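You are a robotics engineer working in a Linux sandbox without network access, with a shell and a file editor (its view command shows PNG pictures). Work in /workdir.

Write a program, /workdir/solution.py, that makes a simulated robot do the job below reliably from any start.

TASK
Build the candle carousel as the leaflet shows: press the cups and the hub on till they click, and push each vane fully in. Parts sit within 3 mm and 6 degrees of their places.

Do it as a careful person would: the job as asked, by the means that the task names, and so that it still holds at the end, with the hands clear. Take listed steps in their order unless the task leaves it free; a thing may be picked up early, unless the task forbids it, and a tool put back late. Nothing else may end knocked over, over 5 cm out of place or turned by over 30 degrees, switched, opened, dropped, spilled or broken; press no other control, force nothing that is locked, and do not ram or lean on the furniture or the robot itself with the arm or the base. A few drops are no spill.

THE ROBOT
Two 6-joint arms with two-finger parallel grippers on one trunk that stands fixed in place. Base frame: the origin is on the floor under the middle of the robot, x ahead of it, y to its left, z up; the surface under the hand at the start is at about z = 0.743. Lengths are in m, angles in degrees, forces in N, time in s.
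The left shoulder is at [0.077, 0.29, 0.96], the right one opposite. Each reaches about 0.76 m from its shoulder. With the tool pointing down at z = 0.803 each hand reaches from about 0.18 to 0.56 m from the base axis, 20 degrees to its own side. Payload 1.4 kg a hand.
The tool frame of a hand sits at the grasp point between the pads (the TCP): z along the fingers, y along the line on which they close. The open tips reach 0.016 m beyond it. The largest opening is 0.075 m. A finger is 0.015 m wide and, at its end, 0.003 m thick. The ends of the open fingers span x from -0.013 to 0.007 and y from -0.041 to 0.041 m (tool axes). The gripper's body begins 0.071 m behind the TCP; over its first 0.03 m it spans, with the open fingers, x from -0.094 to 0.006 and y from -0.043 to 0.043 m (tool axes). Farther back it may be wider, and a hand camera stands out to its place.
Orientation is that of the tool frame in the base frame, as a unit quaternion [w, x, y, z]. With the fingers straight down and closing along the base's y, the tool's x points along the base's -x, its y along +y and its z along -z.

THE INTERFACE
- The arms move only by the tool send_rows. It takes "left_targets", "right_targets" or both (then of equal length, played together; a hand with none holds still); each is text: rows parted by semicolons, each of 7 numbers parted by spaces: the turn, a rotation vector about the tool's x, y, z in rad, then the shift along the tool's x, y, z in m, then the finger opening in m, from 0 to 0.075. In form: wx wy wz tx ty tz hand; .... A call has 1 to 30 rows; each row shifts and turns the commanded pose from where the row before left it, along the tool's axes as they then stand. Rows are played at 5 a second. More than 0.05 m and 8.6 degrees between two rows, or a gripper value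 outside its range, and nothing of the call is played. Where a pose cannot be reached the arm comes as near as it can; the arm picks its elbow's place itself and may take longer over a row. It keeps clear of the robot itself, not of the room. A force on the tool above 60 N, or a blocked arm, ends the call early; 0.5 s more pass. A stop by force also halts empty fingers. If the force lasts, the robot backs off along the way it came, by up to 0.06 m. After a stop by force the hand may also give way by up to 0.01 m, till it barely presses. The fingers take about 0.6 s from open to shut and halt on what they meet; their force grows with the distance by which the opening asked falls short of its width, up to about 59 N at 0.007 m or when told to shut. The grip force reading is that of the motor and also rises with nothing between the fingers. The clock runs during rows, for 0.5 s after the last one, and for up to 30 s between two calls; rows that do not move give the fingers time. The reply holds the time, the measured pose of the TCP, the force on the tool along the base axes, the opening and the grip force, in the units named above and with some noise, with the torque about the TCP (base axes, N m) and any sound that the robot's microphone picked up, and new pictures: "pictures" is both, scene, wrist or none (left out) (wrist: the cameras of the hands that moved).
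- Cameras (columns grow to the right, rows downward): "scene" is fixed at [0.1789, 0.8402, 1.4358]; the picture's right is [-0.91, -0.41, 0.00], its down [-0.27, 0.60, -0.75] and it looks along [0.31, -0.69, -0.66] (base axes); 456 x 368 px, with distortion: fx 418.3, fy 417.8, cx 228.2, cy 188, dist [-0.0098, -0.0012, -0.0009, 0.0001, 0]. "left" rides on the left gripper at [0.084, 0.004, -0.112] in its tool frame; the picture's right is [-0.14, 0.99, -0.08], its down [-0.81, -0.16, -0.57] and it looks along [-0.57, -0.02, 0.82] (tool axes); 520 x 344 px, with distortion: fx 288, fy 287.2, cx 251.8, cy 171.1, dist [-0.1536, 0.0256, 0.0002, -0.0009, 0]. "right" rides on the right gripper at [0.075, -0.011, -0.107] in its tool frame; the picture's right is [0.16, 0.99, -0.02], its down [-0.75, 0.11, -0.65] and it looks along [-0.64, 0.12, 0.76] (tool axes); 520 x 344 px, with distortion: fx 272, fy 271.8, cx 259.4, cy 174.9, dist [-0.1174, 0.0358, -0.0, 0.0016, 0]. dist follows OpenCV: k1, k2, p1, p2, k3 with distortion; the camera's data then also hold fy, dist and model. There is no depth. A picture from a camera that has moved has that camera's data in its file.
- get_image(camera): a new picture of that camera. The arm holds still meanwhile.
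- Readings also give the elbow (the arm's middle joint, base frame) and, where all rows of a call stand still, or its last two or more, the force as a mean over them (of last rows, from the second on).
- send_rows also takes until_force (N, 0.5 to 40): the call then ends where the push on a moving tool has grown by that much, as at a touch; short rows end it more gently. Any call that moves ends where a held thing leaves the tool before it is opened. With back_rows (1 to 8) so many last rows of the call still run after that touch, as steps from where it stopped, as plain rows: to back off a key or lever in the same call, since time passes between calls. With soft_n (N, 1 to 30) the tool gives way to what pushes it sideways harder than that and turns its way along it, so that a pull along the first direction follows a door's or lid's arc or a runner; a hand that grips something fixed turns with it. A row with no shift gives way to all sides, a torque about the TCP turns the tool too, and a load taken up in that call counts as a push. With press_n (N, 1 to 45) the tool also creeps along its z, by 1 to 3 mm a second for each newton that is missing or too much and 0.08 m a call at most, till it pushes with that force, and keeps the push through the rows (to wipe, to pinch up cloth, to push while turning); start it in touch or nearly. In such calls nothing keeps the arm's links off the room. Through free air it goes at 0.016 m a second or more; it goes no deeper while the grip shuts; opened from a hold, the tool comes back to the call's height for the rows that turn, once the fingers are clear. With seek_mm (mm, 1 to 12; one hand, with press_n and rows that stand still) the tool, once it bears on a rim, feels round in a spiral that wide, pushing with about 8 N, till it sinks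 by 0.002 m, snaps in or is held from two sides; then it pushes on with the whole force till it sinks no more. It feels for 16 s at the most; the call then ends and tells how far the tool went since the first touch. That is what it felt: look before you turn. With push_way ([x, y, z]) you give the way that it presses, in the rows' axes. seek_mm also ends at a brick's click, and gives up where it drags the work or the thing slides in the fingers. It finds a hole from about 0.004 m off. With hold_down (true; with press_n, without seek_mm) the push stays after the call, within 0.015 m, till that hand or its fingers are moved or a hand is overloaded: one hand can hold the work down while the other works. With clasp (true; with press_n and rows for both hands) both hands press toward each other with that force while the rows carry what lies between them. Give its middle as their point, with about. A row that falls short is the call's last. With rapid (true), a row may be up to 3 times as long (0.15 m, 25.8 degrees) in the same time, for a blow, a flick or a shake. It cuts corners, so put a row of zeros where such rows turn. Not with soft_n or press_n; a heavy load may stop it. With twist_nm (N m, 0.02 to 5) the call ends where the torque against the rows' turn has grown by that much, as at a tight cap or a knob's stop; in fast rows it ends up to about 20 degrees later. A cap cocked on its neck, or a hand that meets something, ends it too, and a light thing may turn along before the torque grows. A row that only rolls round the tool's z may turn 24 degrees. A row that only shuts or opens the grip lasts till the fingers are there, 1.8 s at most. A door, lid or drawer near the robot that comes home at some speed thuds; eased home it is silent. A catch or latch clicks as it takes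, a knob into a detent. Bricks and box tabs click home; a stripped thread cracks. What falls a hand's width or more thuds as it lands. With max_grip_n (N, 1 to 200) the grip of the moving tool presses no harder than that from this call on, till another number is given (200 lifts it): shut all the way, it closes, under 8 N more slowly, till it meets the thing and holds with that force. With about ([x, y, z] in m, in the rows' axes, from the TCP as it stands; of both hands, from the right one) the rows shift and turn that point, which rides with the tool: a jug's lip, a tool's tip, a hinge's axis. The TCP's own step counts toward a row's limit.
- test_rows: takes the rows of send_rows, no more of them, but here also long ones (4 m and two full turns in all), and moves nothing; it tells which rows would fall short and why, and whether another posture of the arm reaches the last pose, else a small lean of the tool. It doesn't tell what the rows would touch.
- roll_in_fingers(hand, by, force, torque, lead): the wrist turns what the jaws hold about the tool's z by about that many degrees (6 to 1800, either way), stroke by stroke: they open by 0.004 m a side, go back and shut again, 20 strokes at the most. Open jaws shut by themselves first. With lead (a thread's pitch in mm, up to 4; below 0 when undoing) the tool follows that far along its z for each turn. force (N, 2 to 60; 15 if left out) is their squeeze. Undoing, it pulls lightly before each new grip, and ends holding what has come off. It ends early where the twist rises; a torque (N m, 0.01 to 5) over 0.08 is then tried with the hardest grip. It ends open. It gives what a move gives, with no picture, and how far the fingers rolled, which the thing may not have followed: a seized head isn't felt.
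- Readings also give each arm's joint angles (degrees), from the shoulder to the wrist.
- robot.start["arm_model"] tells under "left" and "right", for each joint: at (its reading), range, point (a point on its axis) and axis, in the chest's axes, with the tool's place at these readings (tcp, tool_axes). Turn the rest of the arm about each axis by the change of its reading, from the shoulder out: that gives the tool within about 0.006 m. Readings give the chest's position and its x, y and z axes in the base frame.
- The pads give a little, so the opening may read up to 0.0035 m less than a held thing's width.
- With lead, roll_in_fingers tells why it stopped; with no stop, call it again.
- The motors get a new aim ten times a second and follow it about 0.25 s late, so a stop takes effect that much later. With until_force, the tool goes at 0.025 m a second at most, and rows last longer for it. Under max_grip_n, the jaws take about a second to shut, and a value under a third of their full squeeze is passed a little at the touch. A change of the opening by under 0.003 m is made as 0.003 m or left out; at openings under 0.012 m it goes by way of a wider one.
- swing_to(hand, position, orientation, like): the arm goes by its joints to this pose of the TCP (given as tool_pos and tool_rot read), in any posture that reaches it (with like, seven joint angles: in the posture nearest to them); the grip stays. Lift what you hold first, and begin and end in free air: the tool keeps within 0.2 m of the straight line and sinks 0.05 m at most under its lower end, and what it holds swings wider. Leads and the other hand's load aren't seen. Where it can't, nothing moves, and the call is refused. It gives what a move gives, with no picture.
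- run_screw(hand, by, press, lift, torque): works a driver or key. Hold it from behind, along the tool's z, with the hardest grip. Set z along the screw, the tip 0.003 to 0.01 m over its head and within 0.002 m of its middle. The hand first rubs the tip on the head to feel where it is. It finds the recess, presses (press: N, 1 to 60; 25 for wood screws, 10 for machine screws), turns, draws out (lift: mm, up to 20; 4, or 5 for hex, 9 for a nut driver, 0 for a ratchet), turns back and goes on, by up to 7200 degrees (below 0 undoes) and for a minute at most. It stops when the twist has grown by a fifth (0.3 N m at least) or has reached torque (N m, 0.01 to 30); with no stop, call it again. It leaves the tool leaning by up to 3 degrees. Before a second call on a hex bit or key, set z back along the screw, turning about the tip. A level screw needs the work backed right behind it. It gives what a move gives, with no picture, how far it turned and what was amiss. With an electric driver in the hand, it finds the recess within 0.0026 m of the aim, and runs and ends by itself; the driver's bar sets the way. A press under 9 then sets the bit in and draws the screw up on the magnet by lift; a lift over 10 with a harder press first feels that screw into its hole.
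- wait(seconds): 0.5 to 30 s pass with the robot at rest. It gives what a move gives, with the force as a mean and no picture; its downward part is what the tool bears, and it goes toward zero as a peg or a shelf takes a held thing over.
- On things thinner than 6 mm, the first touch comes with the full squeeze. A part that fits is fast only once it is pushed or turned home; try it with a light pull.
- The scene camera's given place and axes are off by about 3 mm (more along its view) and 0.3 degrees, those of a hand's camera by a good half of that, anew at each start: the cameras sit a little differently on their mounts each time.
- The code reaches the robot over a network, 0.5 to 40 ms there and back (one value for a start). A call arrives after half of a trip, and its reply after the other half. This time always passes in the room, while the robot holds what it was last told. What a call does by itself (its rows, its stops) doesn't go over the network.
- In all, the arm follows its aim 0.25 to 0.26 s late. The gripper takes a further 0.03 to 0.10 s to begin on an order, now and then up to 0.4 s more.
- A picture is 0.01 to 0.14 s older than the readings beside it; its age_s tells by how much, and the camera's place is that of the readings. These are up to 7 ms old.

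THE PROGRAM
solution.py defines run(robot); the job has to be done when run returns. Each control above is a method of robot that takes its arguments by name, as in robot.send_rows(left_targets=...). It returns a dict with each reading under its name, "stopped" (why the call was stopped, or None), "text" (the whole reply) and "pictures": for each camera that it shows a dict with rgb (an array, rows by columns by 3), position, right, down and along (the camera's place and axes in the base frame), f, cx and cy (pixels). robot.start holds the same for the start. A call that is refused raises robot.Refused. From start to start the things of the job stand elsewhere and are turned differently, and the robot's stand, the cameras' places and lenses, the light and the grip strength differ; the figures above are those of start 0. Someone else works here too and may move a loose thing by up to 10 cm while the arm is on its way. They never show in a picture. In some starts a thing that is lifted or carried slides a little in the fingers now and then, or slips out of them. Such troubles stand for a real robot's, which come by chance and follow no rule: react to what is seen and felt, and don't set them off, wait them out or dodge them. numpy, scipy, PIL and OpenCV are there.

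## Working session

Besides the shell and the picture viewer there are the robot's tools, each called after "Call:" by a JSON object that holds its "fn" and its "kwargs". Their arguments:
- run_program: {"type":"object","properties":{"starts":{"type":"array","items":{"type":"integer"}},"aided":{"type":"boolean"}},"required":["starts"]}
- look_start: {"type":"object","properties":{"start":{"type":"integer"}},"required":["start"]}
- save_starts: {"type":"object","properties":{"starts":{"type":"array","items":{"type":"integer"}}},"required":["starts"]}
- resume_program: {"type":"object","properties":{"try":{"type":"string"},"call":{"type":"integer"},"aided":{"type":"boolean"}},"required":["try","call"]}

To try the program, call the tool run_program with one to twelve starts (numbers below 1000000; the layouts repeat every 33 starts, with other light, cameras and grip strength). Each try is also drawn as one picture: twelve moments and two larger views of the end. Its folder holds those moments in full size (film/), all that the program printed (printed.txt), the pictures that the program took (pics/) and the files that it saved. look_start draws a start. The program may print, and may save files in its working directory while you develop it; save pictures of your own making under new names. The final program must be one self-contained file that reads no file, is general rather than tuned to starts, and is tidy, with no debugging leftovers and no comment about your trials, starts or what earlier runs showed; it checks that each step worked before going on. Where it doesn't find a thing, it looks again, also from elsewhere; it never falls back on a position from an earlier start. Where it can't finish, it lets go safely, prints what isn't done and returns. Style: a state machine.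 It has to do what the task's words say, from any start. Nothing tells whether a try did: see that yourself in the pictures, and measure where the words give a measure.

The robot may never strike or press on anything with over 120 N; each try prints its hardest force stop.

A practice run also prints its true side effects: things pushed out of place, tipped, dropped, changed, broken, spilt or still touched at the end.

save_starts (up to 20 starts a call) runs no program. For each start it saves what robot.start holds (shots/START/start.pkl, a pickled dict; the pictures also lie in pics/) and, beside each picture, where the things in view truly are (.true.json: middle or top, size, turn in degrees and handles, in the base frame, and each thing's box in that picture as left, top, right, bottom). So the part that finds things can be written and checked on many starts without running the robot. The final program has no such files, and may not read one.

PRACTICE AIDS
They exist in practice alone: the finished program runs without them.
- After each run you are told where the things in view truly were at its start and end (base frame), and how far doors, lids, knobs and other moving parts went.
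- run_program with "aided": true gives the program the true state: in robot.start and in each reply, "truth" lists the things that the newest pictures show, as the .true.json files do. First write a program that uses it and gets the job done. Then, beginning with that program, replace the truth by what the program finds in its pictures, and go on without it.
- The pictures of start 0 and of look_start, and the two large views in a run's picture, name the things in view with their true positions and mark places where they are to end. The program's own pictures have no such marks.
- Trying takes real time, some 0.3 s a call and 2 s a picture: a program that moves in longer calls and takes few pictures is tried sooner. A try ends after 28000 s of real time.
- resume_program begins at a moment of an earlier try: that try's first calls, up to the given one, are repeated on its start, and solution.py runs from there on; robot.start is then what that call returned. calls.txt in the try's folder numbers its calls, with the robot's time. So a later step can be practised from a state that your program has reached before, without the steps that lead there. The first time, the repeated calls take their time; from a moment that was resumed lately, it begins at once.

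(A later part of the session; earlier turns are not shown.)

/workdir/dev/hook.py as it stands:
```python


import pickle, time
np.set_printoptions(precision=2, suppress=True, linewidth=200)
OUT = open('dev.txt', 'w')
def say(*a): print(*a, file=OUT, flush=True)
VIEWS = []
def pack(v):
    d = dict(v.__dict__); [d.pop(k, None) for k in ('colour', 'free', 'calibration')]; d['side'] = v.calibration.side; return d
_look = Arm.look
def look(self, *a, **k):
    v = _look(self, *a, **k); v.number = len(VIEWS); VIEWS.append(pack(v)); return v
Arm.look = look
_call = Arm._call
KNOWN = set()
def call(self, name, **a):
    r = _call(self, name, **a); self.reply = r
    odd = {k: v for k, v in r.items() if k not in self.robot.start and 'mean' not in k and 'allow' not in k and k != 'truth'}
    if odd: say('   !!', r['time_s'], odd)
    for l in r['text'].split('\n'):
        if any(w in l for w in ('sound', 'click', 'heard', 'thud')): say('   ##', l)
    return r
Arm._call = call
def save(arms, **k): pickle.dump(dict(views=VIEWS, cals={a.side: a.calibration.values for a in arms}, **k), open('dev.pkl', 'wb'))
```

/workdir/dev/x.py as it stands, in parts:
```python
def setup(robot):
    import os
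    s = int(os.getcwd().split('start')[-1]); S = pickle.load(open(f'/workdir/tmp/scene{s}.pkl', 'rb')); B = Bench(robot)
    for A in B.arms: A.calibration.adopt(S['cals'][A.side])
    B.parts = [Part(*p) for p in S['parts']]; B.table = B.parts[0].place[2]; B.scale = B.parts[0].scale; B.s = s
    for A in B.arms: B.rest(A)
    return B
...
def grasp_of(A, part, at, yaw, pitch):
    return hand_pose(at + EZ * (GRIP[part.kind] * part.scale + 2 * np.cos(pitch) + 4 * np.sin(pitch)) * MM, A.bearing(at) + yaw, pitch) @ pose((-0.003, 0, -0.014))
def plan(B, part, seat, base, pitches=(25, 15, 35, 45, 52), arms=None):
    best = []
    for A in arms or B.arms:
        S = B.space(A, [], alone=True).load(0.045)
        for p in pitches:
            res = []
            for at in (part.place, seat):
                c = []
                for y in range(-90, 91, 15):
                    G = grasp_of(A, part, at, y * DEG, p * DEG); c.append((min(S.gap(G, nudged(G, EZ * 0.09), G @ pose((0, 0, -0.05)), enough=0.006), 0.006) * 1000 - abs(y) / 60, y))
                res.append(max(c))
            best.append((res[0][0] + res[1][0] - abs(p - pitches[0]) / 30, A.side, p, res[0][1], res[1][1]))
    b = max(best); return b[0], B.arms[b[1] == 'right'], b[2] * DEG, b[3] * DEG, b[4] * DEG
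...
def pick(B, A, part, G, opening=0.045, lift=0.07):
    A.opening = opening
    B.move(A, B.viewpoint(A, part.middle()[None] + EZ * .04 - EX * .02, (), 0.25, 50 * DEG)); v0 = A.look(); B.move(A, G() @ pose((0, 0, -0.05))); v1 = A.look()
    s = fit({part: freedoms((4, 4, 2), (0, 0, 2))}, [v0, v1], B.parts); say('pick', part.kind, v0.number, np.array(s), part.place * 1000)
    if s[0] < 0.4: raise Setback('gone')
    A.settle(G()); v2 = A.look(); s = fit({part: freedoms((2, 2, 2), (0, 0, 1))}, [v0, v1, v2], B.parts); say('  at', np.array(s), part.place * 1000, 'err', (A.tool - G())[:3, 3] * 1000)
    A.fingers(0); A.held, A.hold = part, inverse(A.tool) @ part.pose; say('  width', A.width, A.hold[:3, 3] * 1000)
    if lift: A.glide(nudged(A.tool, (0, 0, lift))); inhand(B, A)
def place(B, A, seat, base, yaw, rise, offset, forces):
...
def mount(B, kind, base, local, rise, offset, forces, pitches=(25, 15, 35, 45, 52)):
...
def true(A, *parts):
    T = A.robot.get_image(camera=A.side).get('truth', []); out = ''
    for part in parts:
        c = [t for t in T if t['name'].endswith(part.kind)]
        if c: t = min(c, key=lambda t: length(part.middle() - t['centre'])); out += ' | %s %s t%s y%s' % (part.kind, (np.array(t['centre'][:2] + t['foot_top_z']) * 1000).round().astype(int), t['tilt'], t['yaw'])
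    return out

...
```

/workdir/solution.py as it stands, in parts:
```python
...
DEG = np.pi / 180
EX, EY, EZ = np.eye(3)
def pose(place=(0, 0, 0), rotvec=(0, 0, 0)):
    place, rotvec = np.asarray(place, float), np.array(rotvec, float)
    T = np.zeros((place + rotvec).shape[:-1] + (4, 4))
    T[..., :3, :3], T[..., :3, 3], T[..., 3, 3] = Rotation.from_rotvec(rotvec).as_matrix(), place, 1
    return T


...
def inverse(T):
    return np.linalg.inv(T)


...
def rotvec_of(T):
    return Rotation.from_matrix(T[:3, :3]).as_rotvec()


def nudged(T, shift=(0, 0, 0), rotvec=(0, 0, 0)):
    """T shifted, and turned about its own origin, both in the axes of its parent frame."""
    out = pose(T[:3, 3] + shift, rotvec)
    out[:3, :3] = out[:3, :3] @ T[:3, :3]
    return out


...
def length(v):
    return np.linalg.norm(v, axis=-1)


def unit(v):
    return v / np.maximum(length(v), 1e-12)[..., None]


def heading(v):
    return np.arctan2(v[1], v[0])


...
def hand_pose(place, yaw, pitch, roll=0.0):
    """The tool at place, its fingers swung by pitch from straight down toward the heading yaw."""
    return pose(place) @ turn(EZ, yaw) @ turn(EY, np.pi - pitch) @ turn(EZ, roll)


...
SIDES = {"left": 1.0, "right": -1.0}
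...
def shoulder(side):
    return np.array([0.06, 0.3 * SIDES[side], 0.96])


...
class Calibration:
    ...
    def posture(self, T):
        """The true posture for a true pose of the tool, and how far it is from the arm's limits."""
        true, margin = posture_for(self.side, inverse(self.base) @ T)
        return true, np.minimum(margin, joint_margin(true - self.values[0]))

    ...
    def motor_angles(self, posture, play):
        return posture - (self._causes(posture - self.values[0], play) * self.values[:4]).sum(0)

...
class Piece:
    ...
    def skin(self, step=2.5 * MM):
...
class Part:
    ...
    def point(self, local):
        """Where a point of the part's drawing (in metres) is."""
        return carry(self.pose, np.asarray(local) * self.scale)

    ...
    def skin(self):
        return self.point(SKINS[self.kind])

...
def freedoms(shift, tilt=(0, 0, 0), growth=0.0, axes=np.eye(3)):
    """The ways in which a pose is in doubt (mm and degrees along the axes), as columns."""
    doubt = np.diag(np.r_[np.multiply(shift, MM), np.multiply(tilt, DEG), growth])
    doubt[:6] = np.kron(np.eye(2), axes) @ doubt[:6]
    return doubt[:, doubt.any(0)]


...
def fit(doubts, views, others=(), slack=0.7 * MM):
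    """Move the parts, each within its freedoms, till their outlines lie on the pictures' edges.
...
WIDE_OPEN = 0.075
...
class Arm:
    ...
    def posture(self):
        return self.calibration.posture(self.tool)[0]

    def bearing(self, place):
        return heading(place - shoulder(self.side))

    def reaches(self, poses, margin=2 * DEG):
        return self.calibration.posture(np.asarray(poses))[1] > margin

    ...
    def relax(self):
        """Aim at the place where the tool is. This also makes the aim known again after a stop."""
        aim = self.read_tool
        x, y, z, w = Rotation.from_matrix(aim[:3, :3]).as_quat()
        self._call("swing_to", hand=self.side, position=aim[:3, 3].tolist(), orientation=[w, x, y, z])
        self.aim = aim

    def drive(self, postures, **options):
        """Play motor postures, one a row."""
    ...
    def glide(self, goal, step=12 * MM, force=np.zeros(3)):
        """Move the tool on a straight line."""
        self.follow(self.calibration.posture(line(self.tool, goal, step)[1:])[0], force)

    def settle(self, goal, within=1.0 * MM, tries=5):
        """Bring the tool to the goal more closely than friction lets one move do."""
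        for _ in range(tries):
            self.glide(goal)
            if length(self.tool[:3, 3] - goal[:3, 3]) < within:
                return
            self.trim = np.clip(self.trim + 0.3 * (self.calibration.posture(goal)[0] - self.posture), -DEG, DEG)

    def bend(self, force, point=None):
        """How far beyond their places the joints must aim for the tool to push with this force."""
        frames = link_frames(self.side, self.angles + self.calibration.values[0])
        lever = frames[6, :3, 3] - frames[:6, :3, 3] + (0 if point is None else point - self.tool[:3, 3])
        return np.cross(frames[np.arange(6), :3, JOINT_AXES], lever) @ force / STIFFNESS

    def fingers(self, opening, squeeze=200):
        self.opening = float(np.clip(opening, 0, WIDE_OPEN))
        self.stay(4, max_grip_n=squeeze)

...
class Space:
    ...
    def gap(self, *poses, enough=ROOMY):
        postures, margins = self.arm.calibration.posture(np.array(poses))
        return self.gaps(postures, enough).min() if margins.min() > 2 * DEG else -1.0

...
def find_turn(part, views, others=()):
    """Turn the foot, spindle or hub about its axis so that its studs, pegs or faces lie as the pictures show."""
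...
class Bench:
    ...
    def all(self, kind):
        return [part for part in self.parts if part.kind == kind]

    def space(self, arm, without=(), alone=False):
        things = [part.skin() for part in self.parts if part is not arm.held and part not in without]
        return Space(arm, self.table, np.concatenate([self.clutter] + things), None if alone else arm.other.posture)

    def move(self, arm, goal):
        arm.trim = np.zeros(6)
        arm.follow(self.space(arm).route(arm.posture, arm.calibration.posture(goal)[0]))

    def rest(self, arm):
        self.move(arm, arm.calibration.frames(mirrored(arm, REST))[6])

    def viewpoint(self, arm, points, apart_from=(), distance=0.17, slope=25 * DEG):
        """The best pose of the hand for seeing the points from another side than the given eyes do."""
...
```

```bash
cd /workdir && cat runs/023_start9/dev.txt; echo; cat runs/023_start1/dev.txt
```

```text
mount cup right 11.4 25.0 0.0 0.0 offset (0, 0, 0)
pick cup 0 [0.68] [ 405.68 -262.83  743.43]
  at [0.73] [ 403.76 -262.96  745.56] err [ 2.69  0.29 -2.22]
  width 0.021 [15.75  0.22 28.12]
  inhand 3 [0.73] [14.59 -0.31 28.29] [ 0.11 -2.3   0.19]
  hover 5 [0.79 0.72] [ 2.29  4.17 12.5 ] tilt [ 0.92 -0.29]
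  hover 7 [0.79 0.73] [-0.12  1.14 12.15] tilt [-0.04 -0.2 ]
    over [-0.2 -0.4 10. ] F [ 1.4  1.4 -0.1]  | cup [364  48 770 798] t2 y-78.0 | foot [432  -5 744 815] t0 y-84.0
    down to 5 [0.3 0.9 8.5] F [-0.2  0.2  2.3]  | cup [365  49 769 796] t1 y-78.0 | foot [432  -5 744 815] t0 y-84.0
    f 10 (1) [-1.3  0.3  5.3] F [-0.6 -0.6  9. ]  | cup [365  49 767 795] t1 y-78.0 | foot [432  -5 744 815] t0 y-84.0
    f 15 (0) [-1.9 -0.9  4.2] F [ 0.4  0.5 11.7]  | cup [365  49 767 795] t1 y-78.0 | foot [432  -5 744 815] t0 y-84.0
    f 20 (0) [-3.6 -1.3  2.6] F [-0.4 -0.2 16.3]  | cup [365  49 767 794] t1 y-78.0 | foot [432  -5 744 815] t0 y-84.0
    f 25 (1) [-5.5 -4.2 -2.3] F [-0.1  0.4 22. ]  | cup [365  49 765 793] t1 y-77.0 | foot [432  -5 744 815] t0 y-84.0
    f 30 (0) [-6.3 -5.  -4. ] F [-0.6 -0.2 25.2]  | cup [365  49 765 792] t1 y-77.0 | foot [432  -5 744 815] t0 y-84.0
   !! 57.8 {'heard': 'snap'}
   ## heard: snap
    f 35 (1) [ -7.9  -6.5 -12.8] F [-0.  -0.2 30. ]  | cup [365  49 761 788] t1 y-77.0 | foot [432  -5 744 815] t0 y-84.0
    relax [-1.   1.1 -0.6] F [ 1.6  2.5 -1.4]  | cup [365  49 761 788] t1 y-77.0 | foot [432  -5 744 815] t0 y-84.0
    free [0.76 0.73] 9 [-0.2 -0.4  0.5] F [ 1.3  1.3 -0.4]  | cup [365  49 761 788] t1 y-77.0 | foot [432  -5 744 815] t0 y-84.0
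mount candle right 12.0 25.0 0.0 0.0 offset (0, 0, 0)
pick candle 11 [0.93] [ 487.9  -367.14  743.43]
  at [0.92] [ 487.02 -367.03  744.21] err [ 0.99 -0.25 -0.94]
  width 0.0157 [16.28  0.37 38.45]
  inhand 14 [0.9] [16.44 -0.1  38.33] [ 0.17  1.03 -0.04]
  hover 16 [0.8  0.75] [-0.5   0.77 22.19] tilt [ 0.26 -0.05]
  hover 18 [0.76 0.74] [-0.52  0.1  17.14] tilt [0.38 0.2 ]
    over [-0.1 -0.5 17.2] F [ 1.1  3.1 -0.9]  | candle [364  48 791 857] t1 y74.0 | cup [365  49 761 788] t1 y-77.0
    down to -1 [-0.2 -0.4  1.1] F [0.1 0.  1. ]  | candle [365  48 775 840] t1 y74.0 | cup [365  49 761 788] t1 y-77.0
    f 4 (0) [-0.6 -0.8  0.3] F [-1.3 -1.4  2.2]  | candle [365  48 775 840] t1 y74.0 | cup [365  49 761 788] t1 y-77.0
    f 8 (0) [-1.5 -1.6 -0.6] F [1.6 1.5 5.8]  | candle [364  48 774 840] t1 y74.0 | cup [365  48 761 788] t1 y-77.0
    f 14 (0) [-2.3 -3.1 -2. ] F [-1.  -0.5 10.8]  | candle [364  48 774 840] t1 y74.0 | cup [365  48 761 789] t1 y-77.0
    f 20 (0) [-3.3 -4.4 -3.2] F [-0.   0.2 16.8]  | candle [364  48 774 840] t1 y74.0 | cup [365  48 761 789] t1 y-77.0
    relax [-0.9 -0.9  0.4] F [-2.  -3.5 -0.6]  | candle [364  48 775 840] t1 y74.0 | cup [365  49 761 788] t1 y-77.0
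    free [0.89 0.76] 20 [-0.3 -0.5  1. ] F [1.3 1.8 0. ]  | candle [365  48 775 840] t1 y74.0 | cup [365  49 761 788] t1 y-77.0
mount spindle right 12.0 45.0 0.0 0.0 offset (0, 0, 0)
pick spindle 22 [0.85] [ 527.82 -250.82  744.13]
  at [0.86] [ 527.51 -251.26  744.41] err [0.74 0.57 0.08]
  width 0.0162 [ 94.13  -1.01 104.8 ]
  inhand 25 [0.88] [ 93.43  -0.54 104.24] [0.44 0.1  0.46]
  hover 27 [0.9  0.83] [-6.91 -4.27 49.96] tilt [1.06 1.07]
  hover 29 [0.91 0.8 ] [-5.54 -3.2  48.53] tilt [0.91 0.58]
    over [-3.8 -2.7 48.8] F [-0.4 -0.8 -2. ]  | spindle [ 430   -6  814 1012] t1 y-153.0 | foot [432  -5 744 815] t0 y-84.0
    down to -0 [-0.4 -0.9  0.9] F [0.4 0.6 0.9]  | spindle [433  -5 767 963] t0 y-153.0 | foot [432  -5 744 815] t0 y-84.0
    f 4 (0) [-1.8 -2.4 -0.7] F [-1.4 -0.6  1.6]  | spindle [433  -5 767 963] t0 y-153.0 | foot [432  -5 744 815] t0 y-84.0
    f 8 (0) [-2.6 -2.9 -1.6] F [1.2 1.3 7. ]  | spindle [433  -5 767 963] t0 y-153.0 | foot [432  -5 744 815] t0 y-84.0
    f 14 (1) [-6.  -5.4 -4.2] F [-0.6 -0.2 14. ]  | spindle [432  -5 767 963] t0 y-153.0 | foot [432  -5 744 815] t0 y-84.0
    f 20 (1) [-8.3 -6.3 -6.9] F [-0.7 -0.3 17.7]  | spindle [432  -5 767 962] t0 y-153.0 | foot [432  -5 744 815] t0 y-84.0
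    relax [-1.4 -2.1 -0.5] F [-1.   0.   0.5]  | spindle [432  -5 767 962] t0 y-153.0 | foot [432  -5 744 815] t0 y-84.0
    free [0.91 0.69] 31 [-0.1 -0.9  0.6] F [1.6 1.4 0.3]  | spindle [432  -5 767 962] t0 y-153.0 | foot [432  -5 744 815] t0 y-84.0
mount fir right 11.8 45.0 0.0 0.0 offset (0, 0, 0)
pick fir 33 [0.7] [361.59 245.82 744.77]
  at [0.67] [361.7  246.2  745.07] err [-0.08 -0.75 -0.1 ]
  width 0.026 [12.11  0.55 23.71]
  inhand 36 [0.59] [12.12 -0.19 23.07] [-0.04 -0.53 -0.1 ]
  hover 38 [0.56 0.87] [-0.52  0.02 14.11] tilt [1.77 1.01]
  hover 40 [0.55 0.86] [-0.88 -0.86 10.47] tilt [0.44 0.49]
    over [ 0.4  0.2 11.6] F [ 3.1  2.4 -1.7]  | fir [410 -39 786 846] t2 y127.0 | spindle [432  -5 767 962] t0 y-153.0
    down to 4 [0.9 0.4 8.5] F [-2.3 -2.5  5. ]  | fir [410 -39 783 843] t2 y127.0 | spindle [432  -6 766 964] t1 y-152.0
    f 4 (2) [-1.6 -1.1 -0.5] F [-0.8 -0.4  5.8]  | fir [408 -39 775 835] t2 y127.0 | spindle [431  -6 766 964] t1 y-154.0
    f 8 (0) [-2.4 -1.7 -1.6] F [-1.2 -0.4  7.8]  | fir [408 -39 775 835] t2 y127.0 | spindle [431  -6 766 964] t1 y-155.0
    f 14 (1) [-4.2 -3.2 -4.2] F [-1.2 -0.6 14. ]  | fir [408 -39 775 834] t1 y127.0 | spindle [431  -6 766 964] t1 y-155.0
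    f 20 (1) [-6.3 -4.  -6.4] F [-1.9 -1.4 20. ]  | fir [408 -39 775 834] t1 y127.0 | spindle [431  -6 766 964] t1 y-155.0
    relax [-1.2  0.3 -0.2] F [ 0.2 -0.4  1.3]  | fir [409 -39 775 835] t1 y127.0 | spindle [431  -6 766 964] t1 y-155.0
    free [0.75 0.9 ] 42 [-0.3 -0.1  1.4] F [ 1.5  0.8 -0.9]  | fir [409 -38 776 835] t0 y127.0 | spindle [432  -5 767 962] t0 y-155.0
mount hub left 8.0 45.0 0.0 0.0 offset (0, 0, 0)
   !! 302.9 {'left hand out of reach, approached as far as the arm can': "row 10 (row 10: the arm would meet the robot's body; short by 0.006 m and 2.0 degrees)"}
left hand out of reach, approached as far as the arm can

mount cup right 10.6 25.0 0.0 0.0 offset (0, 0, 0)
pick cup 0 [0.63] [ 388.52 -434.59  741.7 ]
  at [0.67] [ 387.11 -434.24  743.24] err [ 2.21 -0.62 -1.54]
  width 0.0337 [12.91 -0.51 29.75]
  inhand 3 [0.78] [12.93 -0.27 28.7 ] [-0.82 -2.63  0.35]
  hover 5 [0.6 0.7] [ 4.36  2.04 11.1 ] tilt [ 0.42 -0.94]
  hover 7 [0.59 0.69] [ 1.02 -0.67 10.71] tilt [0.18 0.29]
    over [ 0.5  0.1 11.2] F [ 9.   5.4 -1.6]  | cup [370 -72 742 770] t0 y-109.0 | foot [564  49 742 816] t0 y-103.0
    down to 3 [ 0.8 -0.1  6.6] F [1.6 0.8 2.1]  | cup [370 -72 742 770] t0 y-109.0 | foot [564  49 742 816] t0 y-103.0
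    f 10 (1) [ 0.1 -1.2  3.9] F [ 0.3 -0.2  9. ]  | cup [370 -72 742 770] t0 y-109.0 | foot [564  49 742 816] t0 y-103.0
    f 15 (1) [-1.3 -2.5  0.8] F [-2.7 -2.1 13.5]  | cup [370 -72 742 770] t0 y-109.0 | foot [564  49 742 816] t0 y-103.0
   !! 52.3 {'heard': 'snap'}
   ## heard: snap
    f 20 (0) [-3.5 -4.2 -3.2] F [ 0.9 -0.3 17.3]  | cup [370 -72 742 770] t0 y-109.0 | foot [564  49 742 816] t0 y-103.0
    relax [ 0.  -2.2 -1. ] F [1.1 0.8 0.1]  | cup [370 -72 742 770] t0 y-109.0 | foot [564  49 742 816] t0 y-103.0
    free [0.71 0.77] 9 [-0.6 -1.7 -0.6] F [ 1.4  0.7 -0.2]  | cup [370 -72 742 770] t0 y-109.0 | foot [564  49 742 816] t0 y-103.0
mount candle left 12.0 25.0 0.0 0.0 offset (0, 0, 0)
pick candle 11 [0.86] [313.04 332.91 740.51]
  at [0.84] [312.86 333.07 741.3 ] err [ 1.44 -0.33 -0.17]
  width 0.0169 [16.83  0.39 40.19]
  inhand 14 [0.87] [16.04  0.3  40.41] [ 0.22  1.15 -0.14]
  hover 16 [0.57 0.67] [-1.66 -2.66 21.93] tilt [ 1.18 -0.91]
  hover 18 [0.64 0.63] [-2.23  1.56 18.73] tilt [-1.18  0.94]
    over [-0.2 -0.3 18. ] F [ 5.  -2.7 -0.1]  | candle [488   2 792 861] t1 y39.0 | cup [370 -72 742 770] t0 y-109.0
    down to 0 [ 0.2 -0.2  2.3] F [-0.2 -0.1  0.9]  | candle [488   1 777 845] t1 y39.0 | cup [370 -72 742 770] t0 y-109.0
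    f 4 (1) [-1.2  0.9 -1. ] F [-0.2  0.2  4.1]  | candle [487   2 774 843] t1 y39.0 | cup [370 -72 742 770] t0 y-109.0
    f 8 (0) [-1.7  1.  -1.7] F [ 1.4 -1.1  8. ]  | candle [487   2 774 843] t1 y39.0 | cup [370 -72 742 770] t0 y-109.0
    f 14 (0) [-2.3  2.1 -2.6] F [-0.1 -0.  11.8]  | candle [487   2 774 843] t1 y39.0 | cup [370 -72 742 770] t0 y-109.0
    f 20 (0) [-4.   3.4 -4.2] F [ 1.2 -0.8 18.2]  | candle [487   2 774 843] t1 y39.0 | cup [370 -72 742 770] t0 y-109.0
    relax [-0.7  0.3 -0.5] F [ 3.  -1.3  0.7]  | candle [487   2 774 843] t1 y39.0 | cup [370 -72 742 770] t0 y-109.0
    free [0.84 0.69] 20 [0.4 0.9 0.7] F [ 1.3 -1.2 -0.6]  | candle [487   2 774 843] t0 y39.0 | cup [370 -72 742 770] t0 y-109.0
mount spindle right 11.7 55.0 0.0 0.0 offset (0, 0, 0)
pick spindle 22 [0.86] [ 617.36 -272.54  740.75]
  at [0.87] [ 615.97 -272.88  741.42] err [ 0.87  0.2  -0.24]
  width 0.0167 [115.74   0.07  89.84]
  inhand 25 [0.83] [116.36   0.09  88.48] [-0.08 -0.19 -0.07]
  hover 27 [0.83 0.81] [-3.83 -1.08 55.45] tilt [0.54 0.4 ]
  hover 29 [0.83 0.77] [-0.81  1.85 52.37] tilt [ 0.03 -0.12]
    over [-0.7 -1.  52.4] F [-6.9 -4.9 -2.3]  | spindle [ 565   49  818 1025] t1 y139.0 | foot [564  49 742 816] t0 y-103.0
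    down to 44 [ 0.8  0.7 49. ] F [-1.2 -0.8  2.6]  | spindle [ 565   50  815 1021] t0 y139.0 | foot [564  49 742 816] t0 y-103.0
    f 4 (4) [-5.2 -2.7 -0.8] F [1.9 1.  7.8]  | spindle [564  49 766 973] t0 y139.0 | foot [564  49 742 816] t0 y-103.0
    f 8 (0) [-5.8 -3.6 -2.3] F [ 2.3  1.4 10.4]  | spindle [564  49 766 972] t0 y139.0 | foot [564  49 742 816] t0 y-103.0
    f 14 (1) [-9.1 -6.5 -5.4] F [-3.3 -1.7 14.3]  | spindle [564  49 766 972] t0 y139.0 | foot [564  49 742 816] t0 y-103.0
    f 20 (1) [-11.7  -9.   -9.2] F [-2.4 -0.9 20.1]  | spindle [564  49 766 972] t0 y139.0 | foot [564  49 742 816] t0 y-103.0
    relax [-3.9 -1.7  0.3] F [2.1 0.5 1. ]  | spindle [564  49 766 973] t0 y139.0 | foot [564  49 742 816] t0 y-103.0
    free [0.87 0.63] 31 [-0.1 -1.3  0.1] F [2.4 1.6 0.1]  | spindle [564  49 766 972] t0 y139.0 | foot [564  49 742 816] t0 y-103.0
mount fir left 11.8 45.0 0.0 0.0 offset (0, 0, 0)
pick fir 33 [0.68] [377.72 335.16 742.08]
  at [0.66] [379.04 335.41 742.33] err [-1.18  0.17 -0.46]
  width 0.0281 [12.54 -0.39 24.73]
  inhand 36 [0.46] [11.21  0.77 25.25] [ 0.02  1.04 -0.  ]
  hover 38 [0.48 0.8 ] [-2.63 -1.04 17.19] tilt [ 0.42 -0.49]
  hover 40 [0.46 0.79] [-0.81 -0.12 11.63] tilt [-0.07  0.03]
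    over [ 0.  -0.5 12.7] F [ 0.3 -0.6 -0.1]  | fir [522  57 786 849] t2 y-154.0 | spindle [564  49 766 972] t0 y139.0
    down to 4 [ 0.2 -0.1  8.3] F [-2.8  1.3  3.5]  | fir [522  57 782 846] t2 y-154.0 | spindle [563  49 765 974] t1 y140.0
    f 4 (2) [-1.4  2.4  0.1] F [-0.6  0.7  4.2]  | fir [521  59 775 838] t1 y-154.0 | spindle [564  49 766 973] t0 y136.0
    f 8 (0) [-2.3  2.6 -0.8] F [ 0.5 -0.2  7. ]  | fir [521  59 775 838] t1 y-154.0 | spindle [563  49 766 973] t1 y136.0
    f 14 (1) [-4.2  3.5 -3.5] F [-1.7  0.5 14.6]  | fir [522  59 774 837] t1 y-154.0 | spindle [563  49 765 974] t1 y136.0
    f 20 (1) [-7.2  5.1 -6.9] F [-1.8  1.1 20.2]  | fir [522  59 774 837] t1 y-154.0 | spindle [563  49 765 974] t1 y136.0
    relax [-0.5  1.9  0.6] F [-0.7 -0.1  0. ]  | fir [522  59 774 838] t1 y-154.0 | spindle [563  49 765 973] t1 y136.0
    free [0.66 0.87] 42 [-0.6 -0.3  1.4] F [ 1.3 -1.3 -0.9]  | fir [522  59 775 838] t0 y-154.0 | spindle [565  49 766 972] t0 y136.0
mount hub left 7.2 55.0 -29.999999999999996 0.0 offset (0, 0, 0)
pick hub 44 [0.85] [361.26 242.49 742.52]
  at [0.86] [361.45 242.61 742.66] err [-0.55  0.29 -0.38]
  width 0.0211 [30.53  0.47 34.55]
  inhand 47 [0.95] [30.46  1.19 34.35] [-0.03  0.11  0.23]
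  hover 49 [0.91 0.61] [-1.82 -0.82 19.01] tilt [0.14 0.02]
  hover 51 [0.91 0.63] [ 0.08  0.71 18.45] tilt [-0.08  0.08]
    over [ 0.1  1.  17.9] F [-0.5  0.3 -0.6]  | spindle [565  49 766 972] t0 y136.0
    down to 0 [ 0.9 -0.3  1.2] F [ 0.8 -0.1  1. ]  | spindle [565  49 766 972] t0 y136.0
    f 5 (0) [-0.3  0.2 -0.5] F [ 0.7 -0.   4.5]  | spindle [565  49 766 972] t0 y136.0
    f 10 (1) [-1.3  0.6 -3.2] F [ 1.2 -0.8 11.6]  | spindle [565  49 766 972] t0 y136.0
    f 15 (1) [-3.   1.6 -5.3] F [-1.9  0.8 13.5]  | spindle [565  49 766 972] t0 y136.0
    f 20 (1) [-4.8  2.4 -9.3] F [-0.4  0.4 19.1]  | spindle [565  49 766 972] t0 y136.0
   !! 336.7 {'stops so far': 1, 'stopped in row 4 (left hand)': 'the arm was blocked; the commanded pose is now the measured one'}
stopped in row 4 (left hand): the arm was blocked; the commanded pose is now the measured one
```

```bash
cd /workdir
cat > dev/e13.py <<'E'
def run(robot):
    B = setup(robot); foot = B.parts[0]; A = B.arms[1]
    A.fingers(0)
    for dx, yaw, pitch in ((-0.06, 0, 5), (0.06, 0, 30), (0.06, 0, 52), (-0.06, 0, 52), (-0.06, -60, 50)):
        P = foot.point((0, 0, 0.018)) + unit((foot.place - shoulder('right')) * (1, 1, 0)) * dx
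        G = hand_pose(P, A.bearing(P) + yaw * DEG, pitch * DEG) @ pose((-0.005, 0, -0.016))
        say('case', dx, yaw, pitch, B.space(A).gap(nudged(G, EZ * 0.02)), A.calibration.posture(G)[0] / DEG)
        if B.space(A).gap(nudged(G, EZ * 0.02)) < 0.01: continue
        B.move(A, nudged(G, EZ * 0.03)); A.glide(G, 0.004)
        try:
            for f in (3, 6, 10, 14, 18, 20, 22, 24, 26, 28, 30, 33, 36, 39, 42, 45, 48, 51, 54):
                a = A.calibration.motor_angles(A.calibration.posture(G)[0], A.play); q = a + A.bend(-EZ * f, P)
                A.drive([q] * 3)
                say('  ', f, A.force.round(1), 'joint err', ((q - A.angles) / DEG).round(1), 'cart %.0f %.0f' % (length((A.aim - A.read_tool)[:3, 3]) * 1000, length(rotvec_of(inverse(A.aim) @ A.read_tool)) / DEG), ((A.tool - G)[:3, 3] * 1000).round())
        except Setback as e: say(e, ((q - A.angles) / DEG).round(1), q / DEG)
        A.relax(); A.glide(nudged(G, EZ * 0.04))
E
cat src/*.py dev/hook.py dev/x.py dev/e13.py > solution.py
```

```text
(no output)
```

Call:
{"fn": "run_program", "kwargs": {"starts": [9], "aided": true}}

```text
start 9: the program ran to its end; ended at 127 s after 95 calls; force stops 0; side effects: none; picture: runs/024_start9/film.png
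truly, at the start (base frame, m): carousel foot middle [0.432, -0.005, 0.779], turned -84.0 degrees; carousel spindle middle [0.53, -0.249, 0.842], turned 175.0 degrees; little fir middle [0.287, -0.253, 0.774], turned 8.0 degrees; little fir middle [0.362, 0.246, 0.774], turned 151.0 degrees; little fir middle [0.218, -0.363, 0.774], turned -58.0 degrees; red candle middle [0.257, 0.315, 0.777], turned 89.0 degrees; red candle middle [0.246, -0.06, 0.777], turned 171.0 degrees; red candle middle [0.49, -0.365, 0.777], turned 16.0 degrees; red candle middle [0.41, -0.45, 0.777], turned -53.0 degrees; fan vane middle [0.446, 0.296, 0.761], turned -90.0 degrees; fan vane middle [0.509, 0.295, 0.761], turned -90.0 degrees; fan vane middle [0.572, 0.295, 0.761], turned -90.0 degrees; fan vane middle [0.445, 0.174, 0.761], turned -90.0 degrees; fan vane middle [0.508, 0.174, 0.761], turned -90.0 degrees; fan vane middle [0.571, 0.173, 0.761], turned -90.0 degrees; candle cup middle [0.408, -0.261, 0.758], turned -119.0 degrees
truly, at the end (base frame, m): carousel foot middle [0.431, -0.006, 0.779], turned -84.0 degrees; carousel spindle middle [0.53, -0.249, 0.842], turned 175.0 degrees; little fir middle [0.287, -0.253, 0.774], turned 8.0 degrees; little fir middle [0.362, 0.246, 0.774], turned 151.0 degrees; little fir middle [0.218, -0.363, 0.774], turned -58.0 degrees; red candle middle [0.257, 0.315, 0.777], turned 89.0 degrees; red candle middle [0.246, -0.06, 0.777], turned 171.0 degrees; red candle middle [0.49, -0.365, 0.777], turned 16.0 degrees; red candle middle [0.41, -0.45, 0.777], turned -53.0 degrees; fan vane middle [0.446, 0.296, 0.761], turned -90.0 degrees; fan vane middle [0.509, 0.295, 0.761], turned -90.0 degrees; fan vane middle [0.572, 0.295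, 0.761], turned -90.0 degrees; fan vane middle [0.445, 0.174, 0.761], turned -90.0 degrees; fan vane middle [0.508, 0.174, 0.761], turned -90.0 degrees; fan vane middle [0.571, 0.173, 0.761], turned -90.0 degrees; candle cup middle [0.408, -0.261, 0.758], turned -119.0 degrees
```

```bash
cd /workdir && cat runs/024_start9/dev.txt
```

```text
case -0.06 0 5 0.017560595568732466 [38.77 48.96 -6.28 43.13  0.6   0.12]
   3 [3.2 2.7 5.5] joint err [ 0.   0.8  0.9 -1.  -0.1 -0.2] cart 10 1 [1. 1. 2.]
   6 [-0.9 -0.7  7. ] joint err [-0.   1.7  1.3 -1.4 -0.1 -0.3] cart 18 2 [0. 1. 2.]
   10 [ 1.7  1.7 10.9] joint err [ 0.   2.6  1.9 -2.2 -0.1 -0.2] cart 28 2 [0. 0. 1.]
   14 [-1.1 -1.2 14.2] joint err [-0.   3.9  2.  -2.4 -0.3 -0.3] cart 38 4 [-0.  0. -0.]
   18 [ 0.3  0.  17. ] joint err [-0.1  4.8  2.8 -3.1 -0.2 -0.3] cart 49 4 [-0.  0. -1.]
   20 [-1.  -0.4 19.3] joint err [-0.   5.4  2.9 -3.3 -0.2 -0.2] cart 54 5 [-0.  0. -1.]
   22 [-1.5 -1.  21. ] joint err [-0.1  6.2  2.7 -3.2 -0.3 -0.3] cart 59 6 [-1.  0. -2.]
   24 [ 0.3 -0.2 23.1] joint err [-0.1  6.6  3.  -3.2 -0.2 -0.3] cart 64 6 [-1.  0. -2.]
   26 [-0.3  0.4 24.6] joint err [ 0.   7.2  3.3 -3.5 -0.2 -0.3] cart 69 7 [-1. -0. -2.]
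   28 [ 0.5  0.4 26.2] joint err [ 0.   7.7  3.4 -3.8 -0.3 -0.2] cart 73 7 [-1. -1. -3.]
   30 [-1.  -0.6 28. ] joint err [-0.1  8.2  3.5 -4.1 -0.4 -0.2] cart 78 8 [-2. -1. -4.]
   33 [-0.4 -0.  29.8] joint err [-0.1  8.9  3.7 -4.3 -0.3 -0.2] cart 84 8 [-3. -2. -6.]
   36 [-0.6 -0.5 31.5] joint err [-0.2  9.3  4.2 -4.7 -0.2 -0.3] cart 89 9 [-4. -2. -9.]
   39 [ 0.9  0.3 34.6] joint err [-0.   9.9  4.8 -5.5 -0.3 -0.3] cart 96 9 [-4. -2. -9.]
   42 [-0.7 -0.1 36.9] joint err [ 0.  10.7  5.2 -6.1 -0.5 -0.2] cart 104 10 [-4. -3. -9.]
   45 [ 0.8  0.8 40.1] joint err [-0.1 11.4  5.8 -6.7 -0.6 -0.4] cart 112 10 [ -4.  -2. -10.]
   48 [-1.7 -1.6 42.5] joint err [-0.1 12.2  6.2 -7.4 -0.5 -0.3] cart 119 11 [ -5.  -2. -10.]
   51 [-1.  -0.3 45.4] joint err [-0.1 12.9  6.6 -7.9 -0.3 -0.4] cart 126 12 [ -5.  -3. -11.]
   54 [ 0.3  0.9 48.6] joint err [-0.  13.6  7.1 -8.4 -0.5 -0.3] cart 134 12 [ -5.  -3. -12.]
case 0.06 0 30 0.018517515685952012 [38.77 52.02 -8.71 17.51  0.5   0.36]
   3 [-0.3  0.2  4.4] joint err [ 0.1  1.3  0.9  1.3 -0.2 -0. ] cart 24 4 [1. 1. 3.]
   6 [-0.5 -0.4  6.2] joint err [-0.2  2.3  1.6  2.7 -0.  -0. ] cart 43 7 [0. 1. 2.]
   10 [-0.7  0.   9.6] joint err [ 0.1  3.6  2.6  4.5 -0.1  0.1] cart 68 11 [ 1. -0.  1.]
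   14 [ 1.2  1.3 13.8] joint err [-0.   5.2  2.8  6.9 -0.2  0.1] cart 92 15 [-1. -1. -1.]
   18 [ 1.1  1.4 17.3] joint err [-0.1  6.7  3.1  9.4 -0.2  0.2] cart 116 19 [-2. -1. -3.]
   20 [ 0.4  0.4 18.6] joint err [-0.   7.4  3.4 10.7 -0.2  0.2] cart 127 21 [-3. -2. -4.]
   22 [-1.8 -0.8 20.5] joint err [-0.   7.9  4.3 11.  -0.3  0.1] cart 138 23 [-4. -2. -4.]
   24 [-0.7  0.1 22.7] joint err [-0.1  8.7  4.4 12.  -0.3  0.1] cart 149 25 [-5. -3. -6.]
   26 [-0.6 -0.6 24. ] joint err [-0.2  9.2  5.3 12.5 -0.2  0.1] cart 161 27 [-5. -3. -6.]
   28 [ 2.   1.3 25.8] joint err [-0.1  9.6  5.7 13.3 -0.1  0. ] cart 170 29 [-6. -4. -9.]
   30 [ 0.7  0.8 26.4] joint err [-0.2 10.1  5.7 14.8 -0.2 -0. ] cart 179 31 [ -7.  -4. -12.]
   33 [ 0.6  0.5 29.3] joint err [-0.1 11.   6.7 15.9 -0.3  0.1] cart 196 34 [ -8.  -4. -13.]
   36 [ 0.1  0.3 31.4] joint err [-0.2 12.1  7.3 17.2 -0.2  0.1] cart 211 37 [ -8.  -5. -14.]
   !! 59.9 {'stops so far': 1, 'stopped in row 3 (right hand)': 'the arm was blocked (hand on something outside); the commanded pose is now the measured one'}
stopped in row 3 (right hand): the arm was blocked (hand on something outside); the commanded pose is now the measured one [-0.  14.7  7.5 21.9 -0.2  0. ] [38.6  65.2  -0.51 35.72  1.1   2.79]
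   !! 60.7 {'stops so far': 1}
   !! 62.0 {'stops so far': 1}
case 0.06 0 52 0.010505967752256913 [ 38.82  44.6   21.14 -26.92   0.28   0.56]
   !! 64.7 {'stops so far': 1}
   !! 66.8 {'stops so far': 1}
   !! 67.9 {'stops so far': 1}
   3 [0.2 0.  4.8] joint err [-0.1  1.9  0.6  3.3 -0.1 -0. ] cart 36 6 [2. 3. 7.]
   !! 69.0 {'stops so far': 1}
   6 [0.6 0.8 6.7] joint err [-0.1  2.9  1.4  5.9 -0.1 -0. ] cart 62 10 [1. 2. 6.]
   !! 70.2 {'stops so far': 1}
   10 [ 1.5  2.  10.7] joint err [-0.   4.3  2.4  9.5 -0.1 -0.1] cart 97 16 [0. 1. 5.]
   !! 71.3 {'stops so far': 1}
   14 [ 2.1  3.4 13.8] joint err [ 0.1  5.6  3.7 12.4 -0.3  0.1] cart 130 22 [-1. -0.  2.]
   !! 72.4 {'stops so far': 1}
   18 [ 3.2  3.7 18. ] joint err [ 0.   6.9  4.3 16.  -0.3  0.1] cart 160 27 [-3. -2. -1.]
   !! 73.5 {'stops so far': 1}
   20 [ 2.4  2.6 20.3] joint err [-0.1  7.5  5.  17.4 -0.3  0.1] cart 176 30 [-4. -2. -3.]
   !! 74.7 {'stops so far': 1}
   22 [ 3.4  3.4 22.9] joint err [-0.1  8.1  5.6 19.2 -0.4  0.1] cart 191 33 [-5. -2. -4.]
   !! 75.8 {'stops so far': 1}
   24 [ 6.2  5.4 23. ] joint err [-0.1  8.5  6.  21.  -0.4  0.2] cart 204 35 [-6. -3. -8.]
   !! 77.4 {'stops so far': 2, 'stopped in row 3 (right hand)': 'the arm was blocked (hand on something outside); the commanded pose is now the measured one'}
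stopped in row 3 (right hand): the arm was blocked (hand on something outside); the commanded pose is now the measured one [-0.  10.5  5.7 26.7 -0.3  0.3] [38.65 53.   27.03 -2.58  0.94  3.03]
   !! 78.1 {'stops so far': 2}
   !! 79.4 {'stops so far': 2}
case -0.06 0 52 0.01794584236399163 [ 38.87  30.4   53.15 -44.74   0.24   0.59]
   !! 82.5 {'stops so far': 2}
   !! 84.6 {'stops so far': 2}
   !! 85.7 {'stops so far': 2}
   3 [-0.6 -1.2  4.4] joint err [-0.1  1.2  0.6  3.4  0.1 -0.1] cart 28 5 [2. 2. 4.]
   !! 86.9 {'stops so far': 2}
   6 [-1.2 -1.   7.1] joint err [-0.1  2.   1.5  5.7  0.  -0.1] cart 51 9 [2. 2. 3.]
   !! 88.0 {'stops so far': 2}
   10 [0.7 1.4 9.4] joint err [-0.2  3.   2.1  9.5  0.1 -0.2] cart 78 15 [1. 2. 2.]
   !! 89.1 {'stops so far': 2}
   14 [ 0.   0.5 12.7] joint err [-0.1  4.   2.8 13.3  0.1 -0.1] cart 106 20 [-0.  1. -0.]
   !! 90.2 {'stops so far': 2}
   18 [-0.5 -0.  15.9] joint err [-0.1  5.1  3.5 16.6  0.1 -0.1] cart 133 25 [-2. -1. -2.]
   !! 91.3 {'stops so far': 2}
   20 [ 0.3  0.7 18.2] joint err [ 0.1  5.5  3.9 18.5 -0.2  0.1] cart 147 28 [-2. -1. -3.]
   !! 92.5 {'stops so far': 2}
   22 [ 1.2  0.4 20. ] joint err [-0.1  6.   4.1 20.6 -0.2  0. ] cart 160 31 [-3. -2. -4.]
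   !! 93.6 {'stops so far': 2}
   24 [ 1.7  0.1 21.1] joint err [-0.3  6.1  4.4 22.5 -0.  -0. ] cart 170 33 [-6. -3. -8.]
   !! 94.7 {'stops so far': 2}
   26 [ 0.4  1.  23.7] joint err [ 0.1  6.6  4.7 24.6 -0.2  0.1] cart 184 36 [-6. -3. -8.]
   !! 95.8 {'stops so far': 2}
   28 [-0.4  0.2 24.1] joint err [-0.1  7.1  5.2 26.3 -0.1 -0.1] cart 197 39 [-5. -4. -9.]
   !! 97.1 {'right hand out of reach, approached as far as the arm can': "row 1 (row 1: the arm would meet the robot's body; short by 0.012 m and 2.0 degrees)", 'stops so far': 3, 'stopped in row 2 (right hand)': 'the arm was blocked (hand on something outside); the commanded pose is now the measured one'}
stopped in row 2 (right hand): the arm was blocked (hand on something outside); the commanded pose is now the measured one [-0.   7.8  5.3 32.7  0.1  0. ] [ 38.64  37.69  58.51 -16.34   0.84   2.94]
   !! 97.8 {'stops so far': 3}
   !! 98.9 {'stops so far': 3}
case -0.06 -60 50 0.017976123224850878 [ 53.49  37.85  24.4   11.28 -46.9   67.42]
   !! 102.8 {'stops so far': 3}
   !! 104.9 {'stops so far': 3}
   !! 106.0 {'stops so far': 3}
   3 [-1.  -2.4  5. ] joint err [0.  1.2 0.7 1.2 1.4 0.1] cart 19 3 [2. 3. 3.]
   !! 107.1 {'stops so far': 3}
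   6 [ 0.6 -0.2  7.5] joint err [-0.1  2.   1.1  2.1  2.9  0.1] cart 32 6 [1. 4. 2.]
   !! 108.2 {'stops so far': 3}
   10 [-0.6 -0.8 10.5] joint err [0.1 3.  1.7 2.9 4.9 0.2] cart 49 9 [0. 3. 1.]
   !! 109.4 {'stops so far': 3}
   14 [ 0.6  0.5 13.7] joint err [0.  4.  2.4 3.9 7.1 0. ] cart 67 12 [-0.  3.  1.]
   !! 110.5 {'stops so far': 3}
   18 [ 0.1 -0.5 16.7] joint err [0.  5.  2.9 5.  9.2 0.2] cart 84 16 [-1.  2. -0.]
   !! 111.6 {'stops so far': 3}
   20 [ 0.6  0.2 19.1] joint err [ 0.1  5.5  3.1  5.9 10.2 -0. ] cart 92 18 [-1.  2. -1.]
   !! 112.7 {'stops so far': 3}
   22 [-0.5 -0.1 20.6] joint err [ 0.   6.   3.2  6.5 11.3 -0.1] cart 100 19 [-2.  2. -2.]
   !! 113.9 {'stops so far': 3}
   24 [-0.  -0.9 22.6] joint err [-0.1  6.5  3.7  6.6 12.5 -0.3] cart 108 21 [-3.  1. -3.]
   !! 115.0 {'stops so far': 3}
   26 [ 0.6  1.1 24.2] joint err [-0.1  7.   3.8  7.6 13.6 -0.3] cart 117 23 [-3.  1. -3.]
   !! 116.1 {'stops so far': 3}
   28 [ 0.1 -0.8 25.3] joint err [-0.   7.3  4.1  8.  14.5 -0. ] cart 124 24 [-4.  0. -5.]
   !! 117.2 {'stops so far': 3}
   30 [ 0.8  0.  26.9] joint err [-0.2  7.4  4.6  8.2 15.7 -0.4] cart 129 26 [-6. -0. -8.]
   !! 118.3 {'stops so far': 3}
   33 [ 2.2  1.7 28.5] joint err [-0.2  8.2  4.8  9.5 17.3 -0.2] cart 142 28 [-6.  1. -8.]
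   !! 119.5 {'stops so far': 3}
   36 [ 0.4  0.2 32. ] joint err [-0.   9.   5.4 10.4 18.7 -0. ] cart 155 31 [-6.  1. -9.]
   !! 120.6 {'stops so far': 3}
   39 [-0.6  0.1 34.9] joint err [ 0.1  9.8  5.8 11.2 20.   0.2] cart 167 33 [ -6.   0. -10.]
   !! 121.7 {'stops so far': 3}
   42 [-0.1 -0.2 37.6] joint err [ 0.1 10.5  6.3 12.  21.4 -0.1] cart 179 36 [ -6.  -0. -10.]
   !! 122.8 {'stops so far': 3}
   45 [ 1.   2.  40.7] joint err [ 0.1 11.3  6.7 12.8 22.9  0. ] cart 191 38 [ -7.  -0. -11.]
   !! 124.5 {'stops so far': 4, 'stopped in row 3 (right hand)': 'the arm was blocked (hand on something outside); the commanded pose is now the measured one'}
stopped in row 3 (right hand): the arm was blocked (hand on something outside); the commanded pose is now the measured one [ 0.2 13.1  7.1 15.  28.7 -0.4] [ 53.25  49.74  31.6   24.22 -19.45  69.41]
   !! 125.2 {'stops so far': 4}
   !! 126.5 {'stops so far': 4}
```

```bash
cd /workdir
sed -i "s/ and k != 'truth'}/ and k not in ('truth', 'stops so far')}/; /for l in r\['text'\]/,+1d" dev/hook.py
cat >> dev/x.py <<'E'
def drag_foot(B):
    foot = B.parts[0]; tree = cKDTree(np.concatenate([p.skin()[::5, :2] for p in B.parts[1:]])); best = []
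    for x in np.arange(0.3, 0.7, 0.01):
        for y in np.arange(-0.2, 0.2, 0.01):
            if tree.query(np.linspace(foot.place[:2], (x, y), 20)[3:])[0].min() > 0.112 * B.scale + 0.012:
                r = [length((x, y) - shoulder(s)[:2]) for s in SIDES]; best.append((min(r) + max(r), x, y, r))
    _, x, y, r = min(best); A = B.arms[int(foot.place[1] + y < 0)]; say('drag to', x, y, r)
    G = lambda at: next(g for g in (grasp_of(A, foot, at, 0, p * DEG) for p in (35, 45, 52)) if A.reaches([g, g @ pose((0, 0, -0.05))]).all())
    pick(B, A, foot, lambda: G(foot.place), lift=0)
    T = A.tool; goal = nudged(T, (x - foot.place[0], y - foot.place[1], 0), EZ * (A.bearing(np.array((x, y, 0))) - A.bearing(foot.place)))
    A.glide(goal, 0.008); say(A.force); A.settle(goal); A.relax(); say(foot.place, true(A, foot)); A.held = None; A.fingers(0.03); A.glide(A.tool @ pose((0, 0, -0.06)))
    foot.pose = pose((*foot.place[:2], B.table), EZ * heading(foot.pose[:, 0])); B.rest(A); vs = []
    for A in B.arms: A.opening = WIDE_OPEN; B.move(A, B.viewpoint(A, foot.place[None] + EZ * 0.1, (), 0.2, 45 * DEG)); vs.append(A.look()); B.rest(A)
    fit({foot: freedoms((3, 3, 1))}, vs, B.parts); find_turn(foot, vs, B.parts[1:]); say(fit({foot: freedoms((1, 1, 1), (0, 0, 2))}, vs, B.parts), foot.place)
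E
cat > dev/e14.py <<'E'
def run(robot):
    B = setup(robot); foot = B.parts[0]
    try:
        drag_foot(B)
        sp = mount(B, 'spindle', foot, (0, 0, 24), 50, (0, 0, 0), (4, 8), (45, 35, 55))
        mount(B, 'hub', sp, (0, 0, 190), 14, (0, 0, 0), (5, 10, 14, 18, 21, 24, 27, 30, 33, 36, 39, 42, 45), (20, 25, 30, 35, 45))
    except Setback as e: say(e)
    finally: save(B.arms, parts=[(p.kind, p.pose, p.scale) for p in B.parts])
E
sed -i 's/nudged(G, EZ \* 0.09), G @ pose((0, 0, -0.05)), enough/nudged(G, EZ * (0.045 if part.kind == "hub" else 0.09)), G @ pose((0, 0, -0.05)), enough/' dev/x.py
cat src/*.py dev/hook.py dev/x.py dev/e14.py > solution.py; tail -5 runs/023_start9/calls.txt | cut -c1-600
```

```text
298 295.5 s send_rows
299 299.5 s send_rows
300 300.3 s send_rows
301 300.3 s get_image
302 302.9 s send_rows
```

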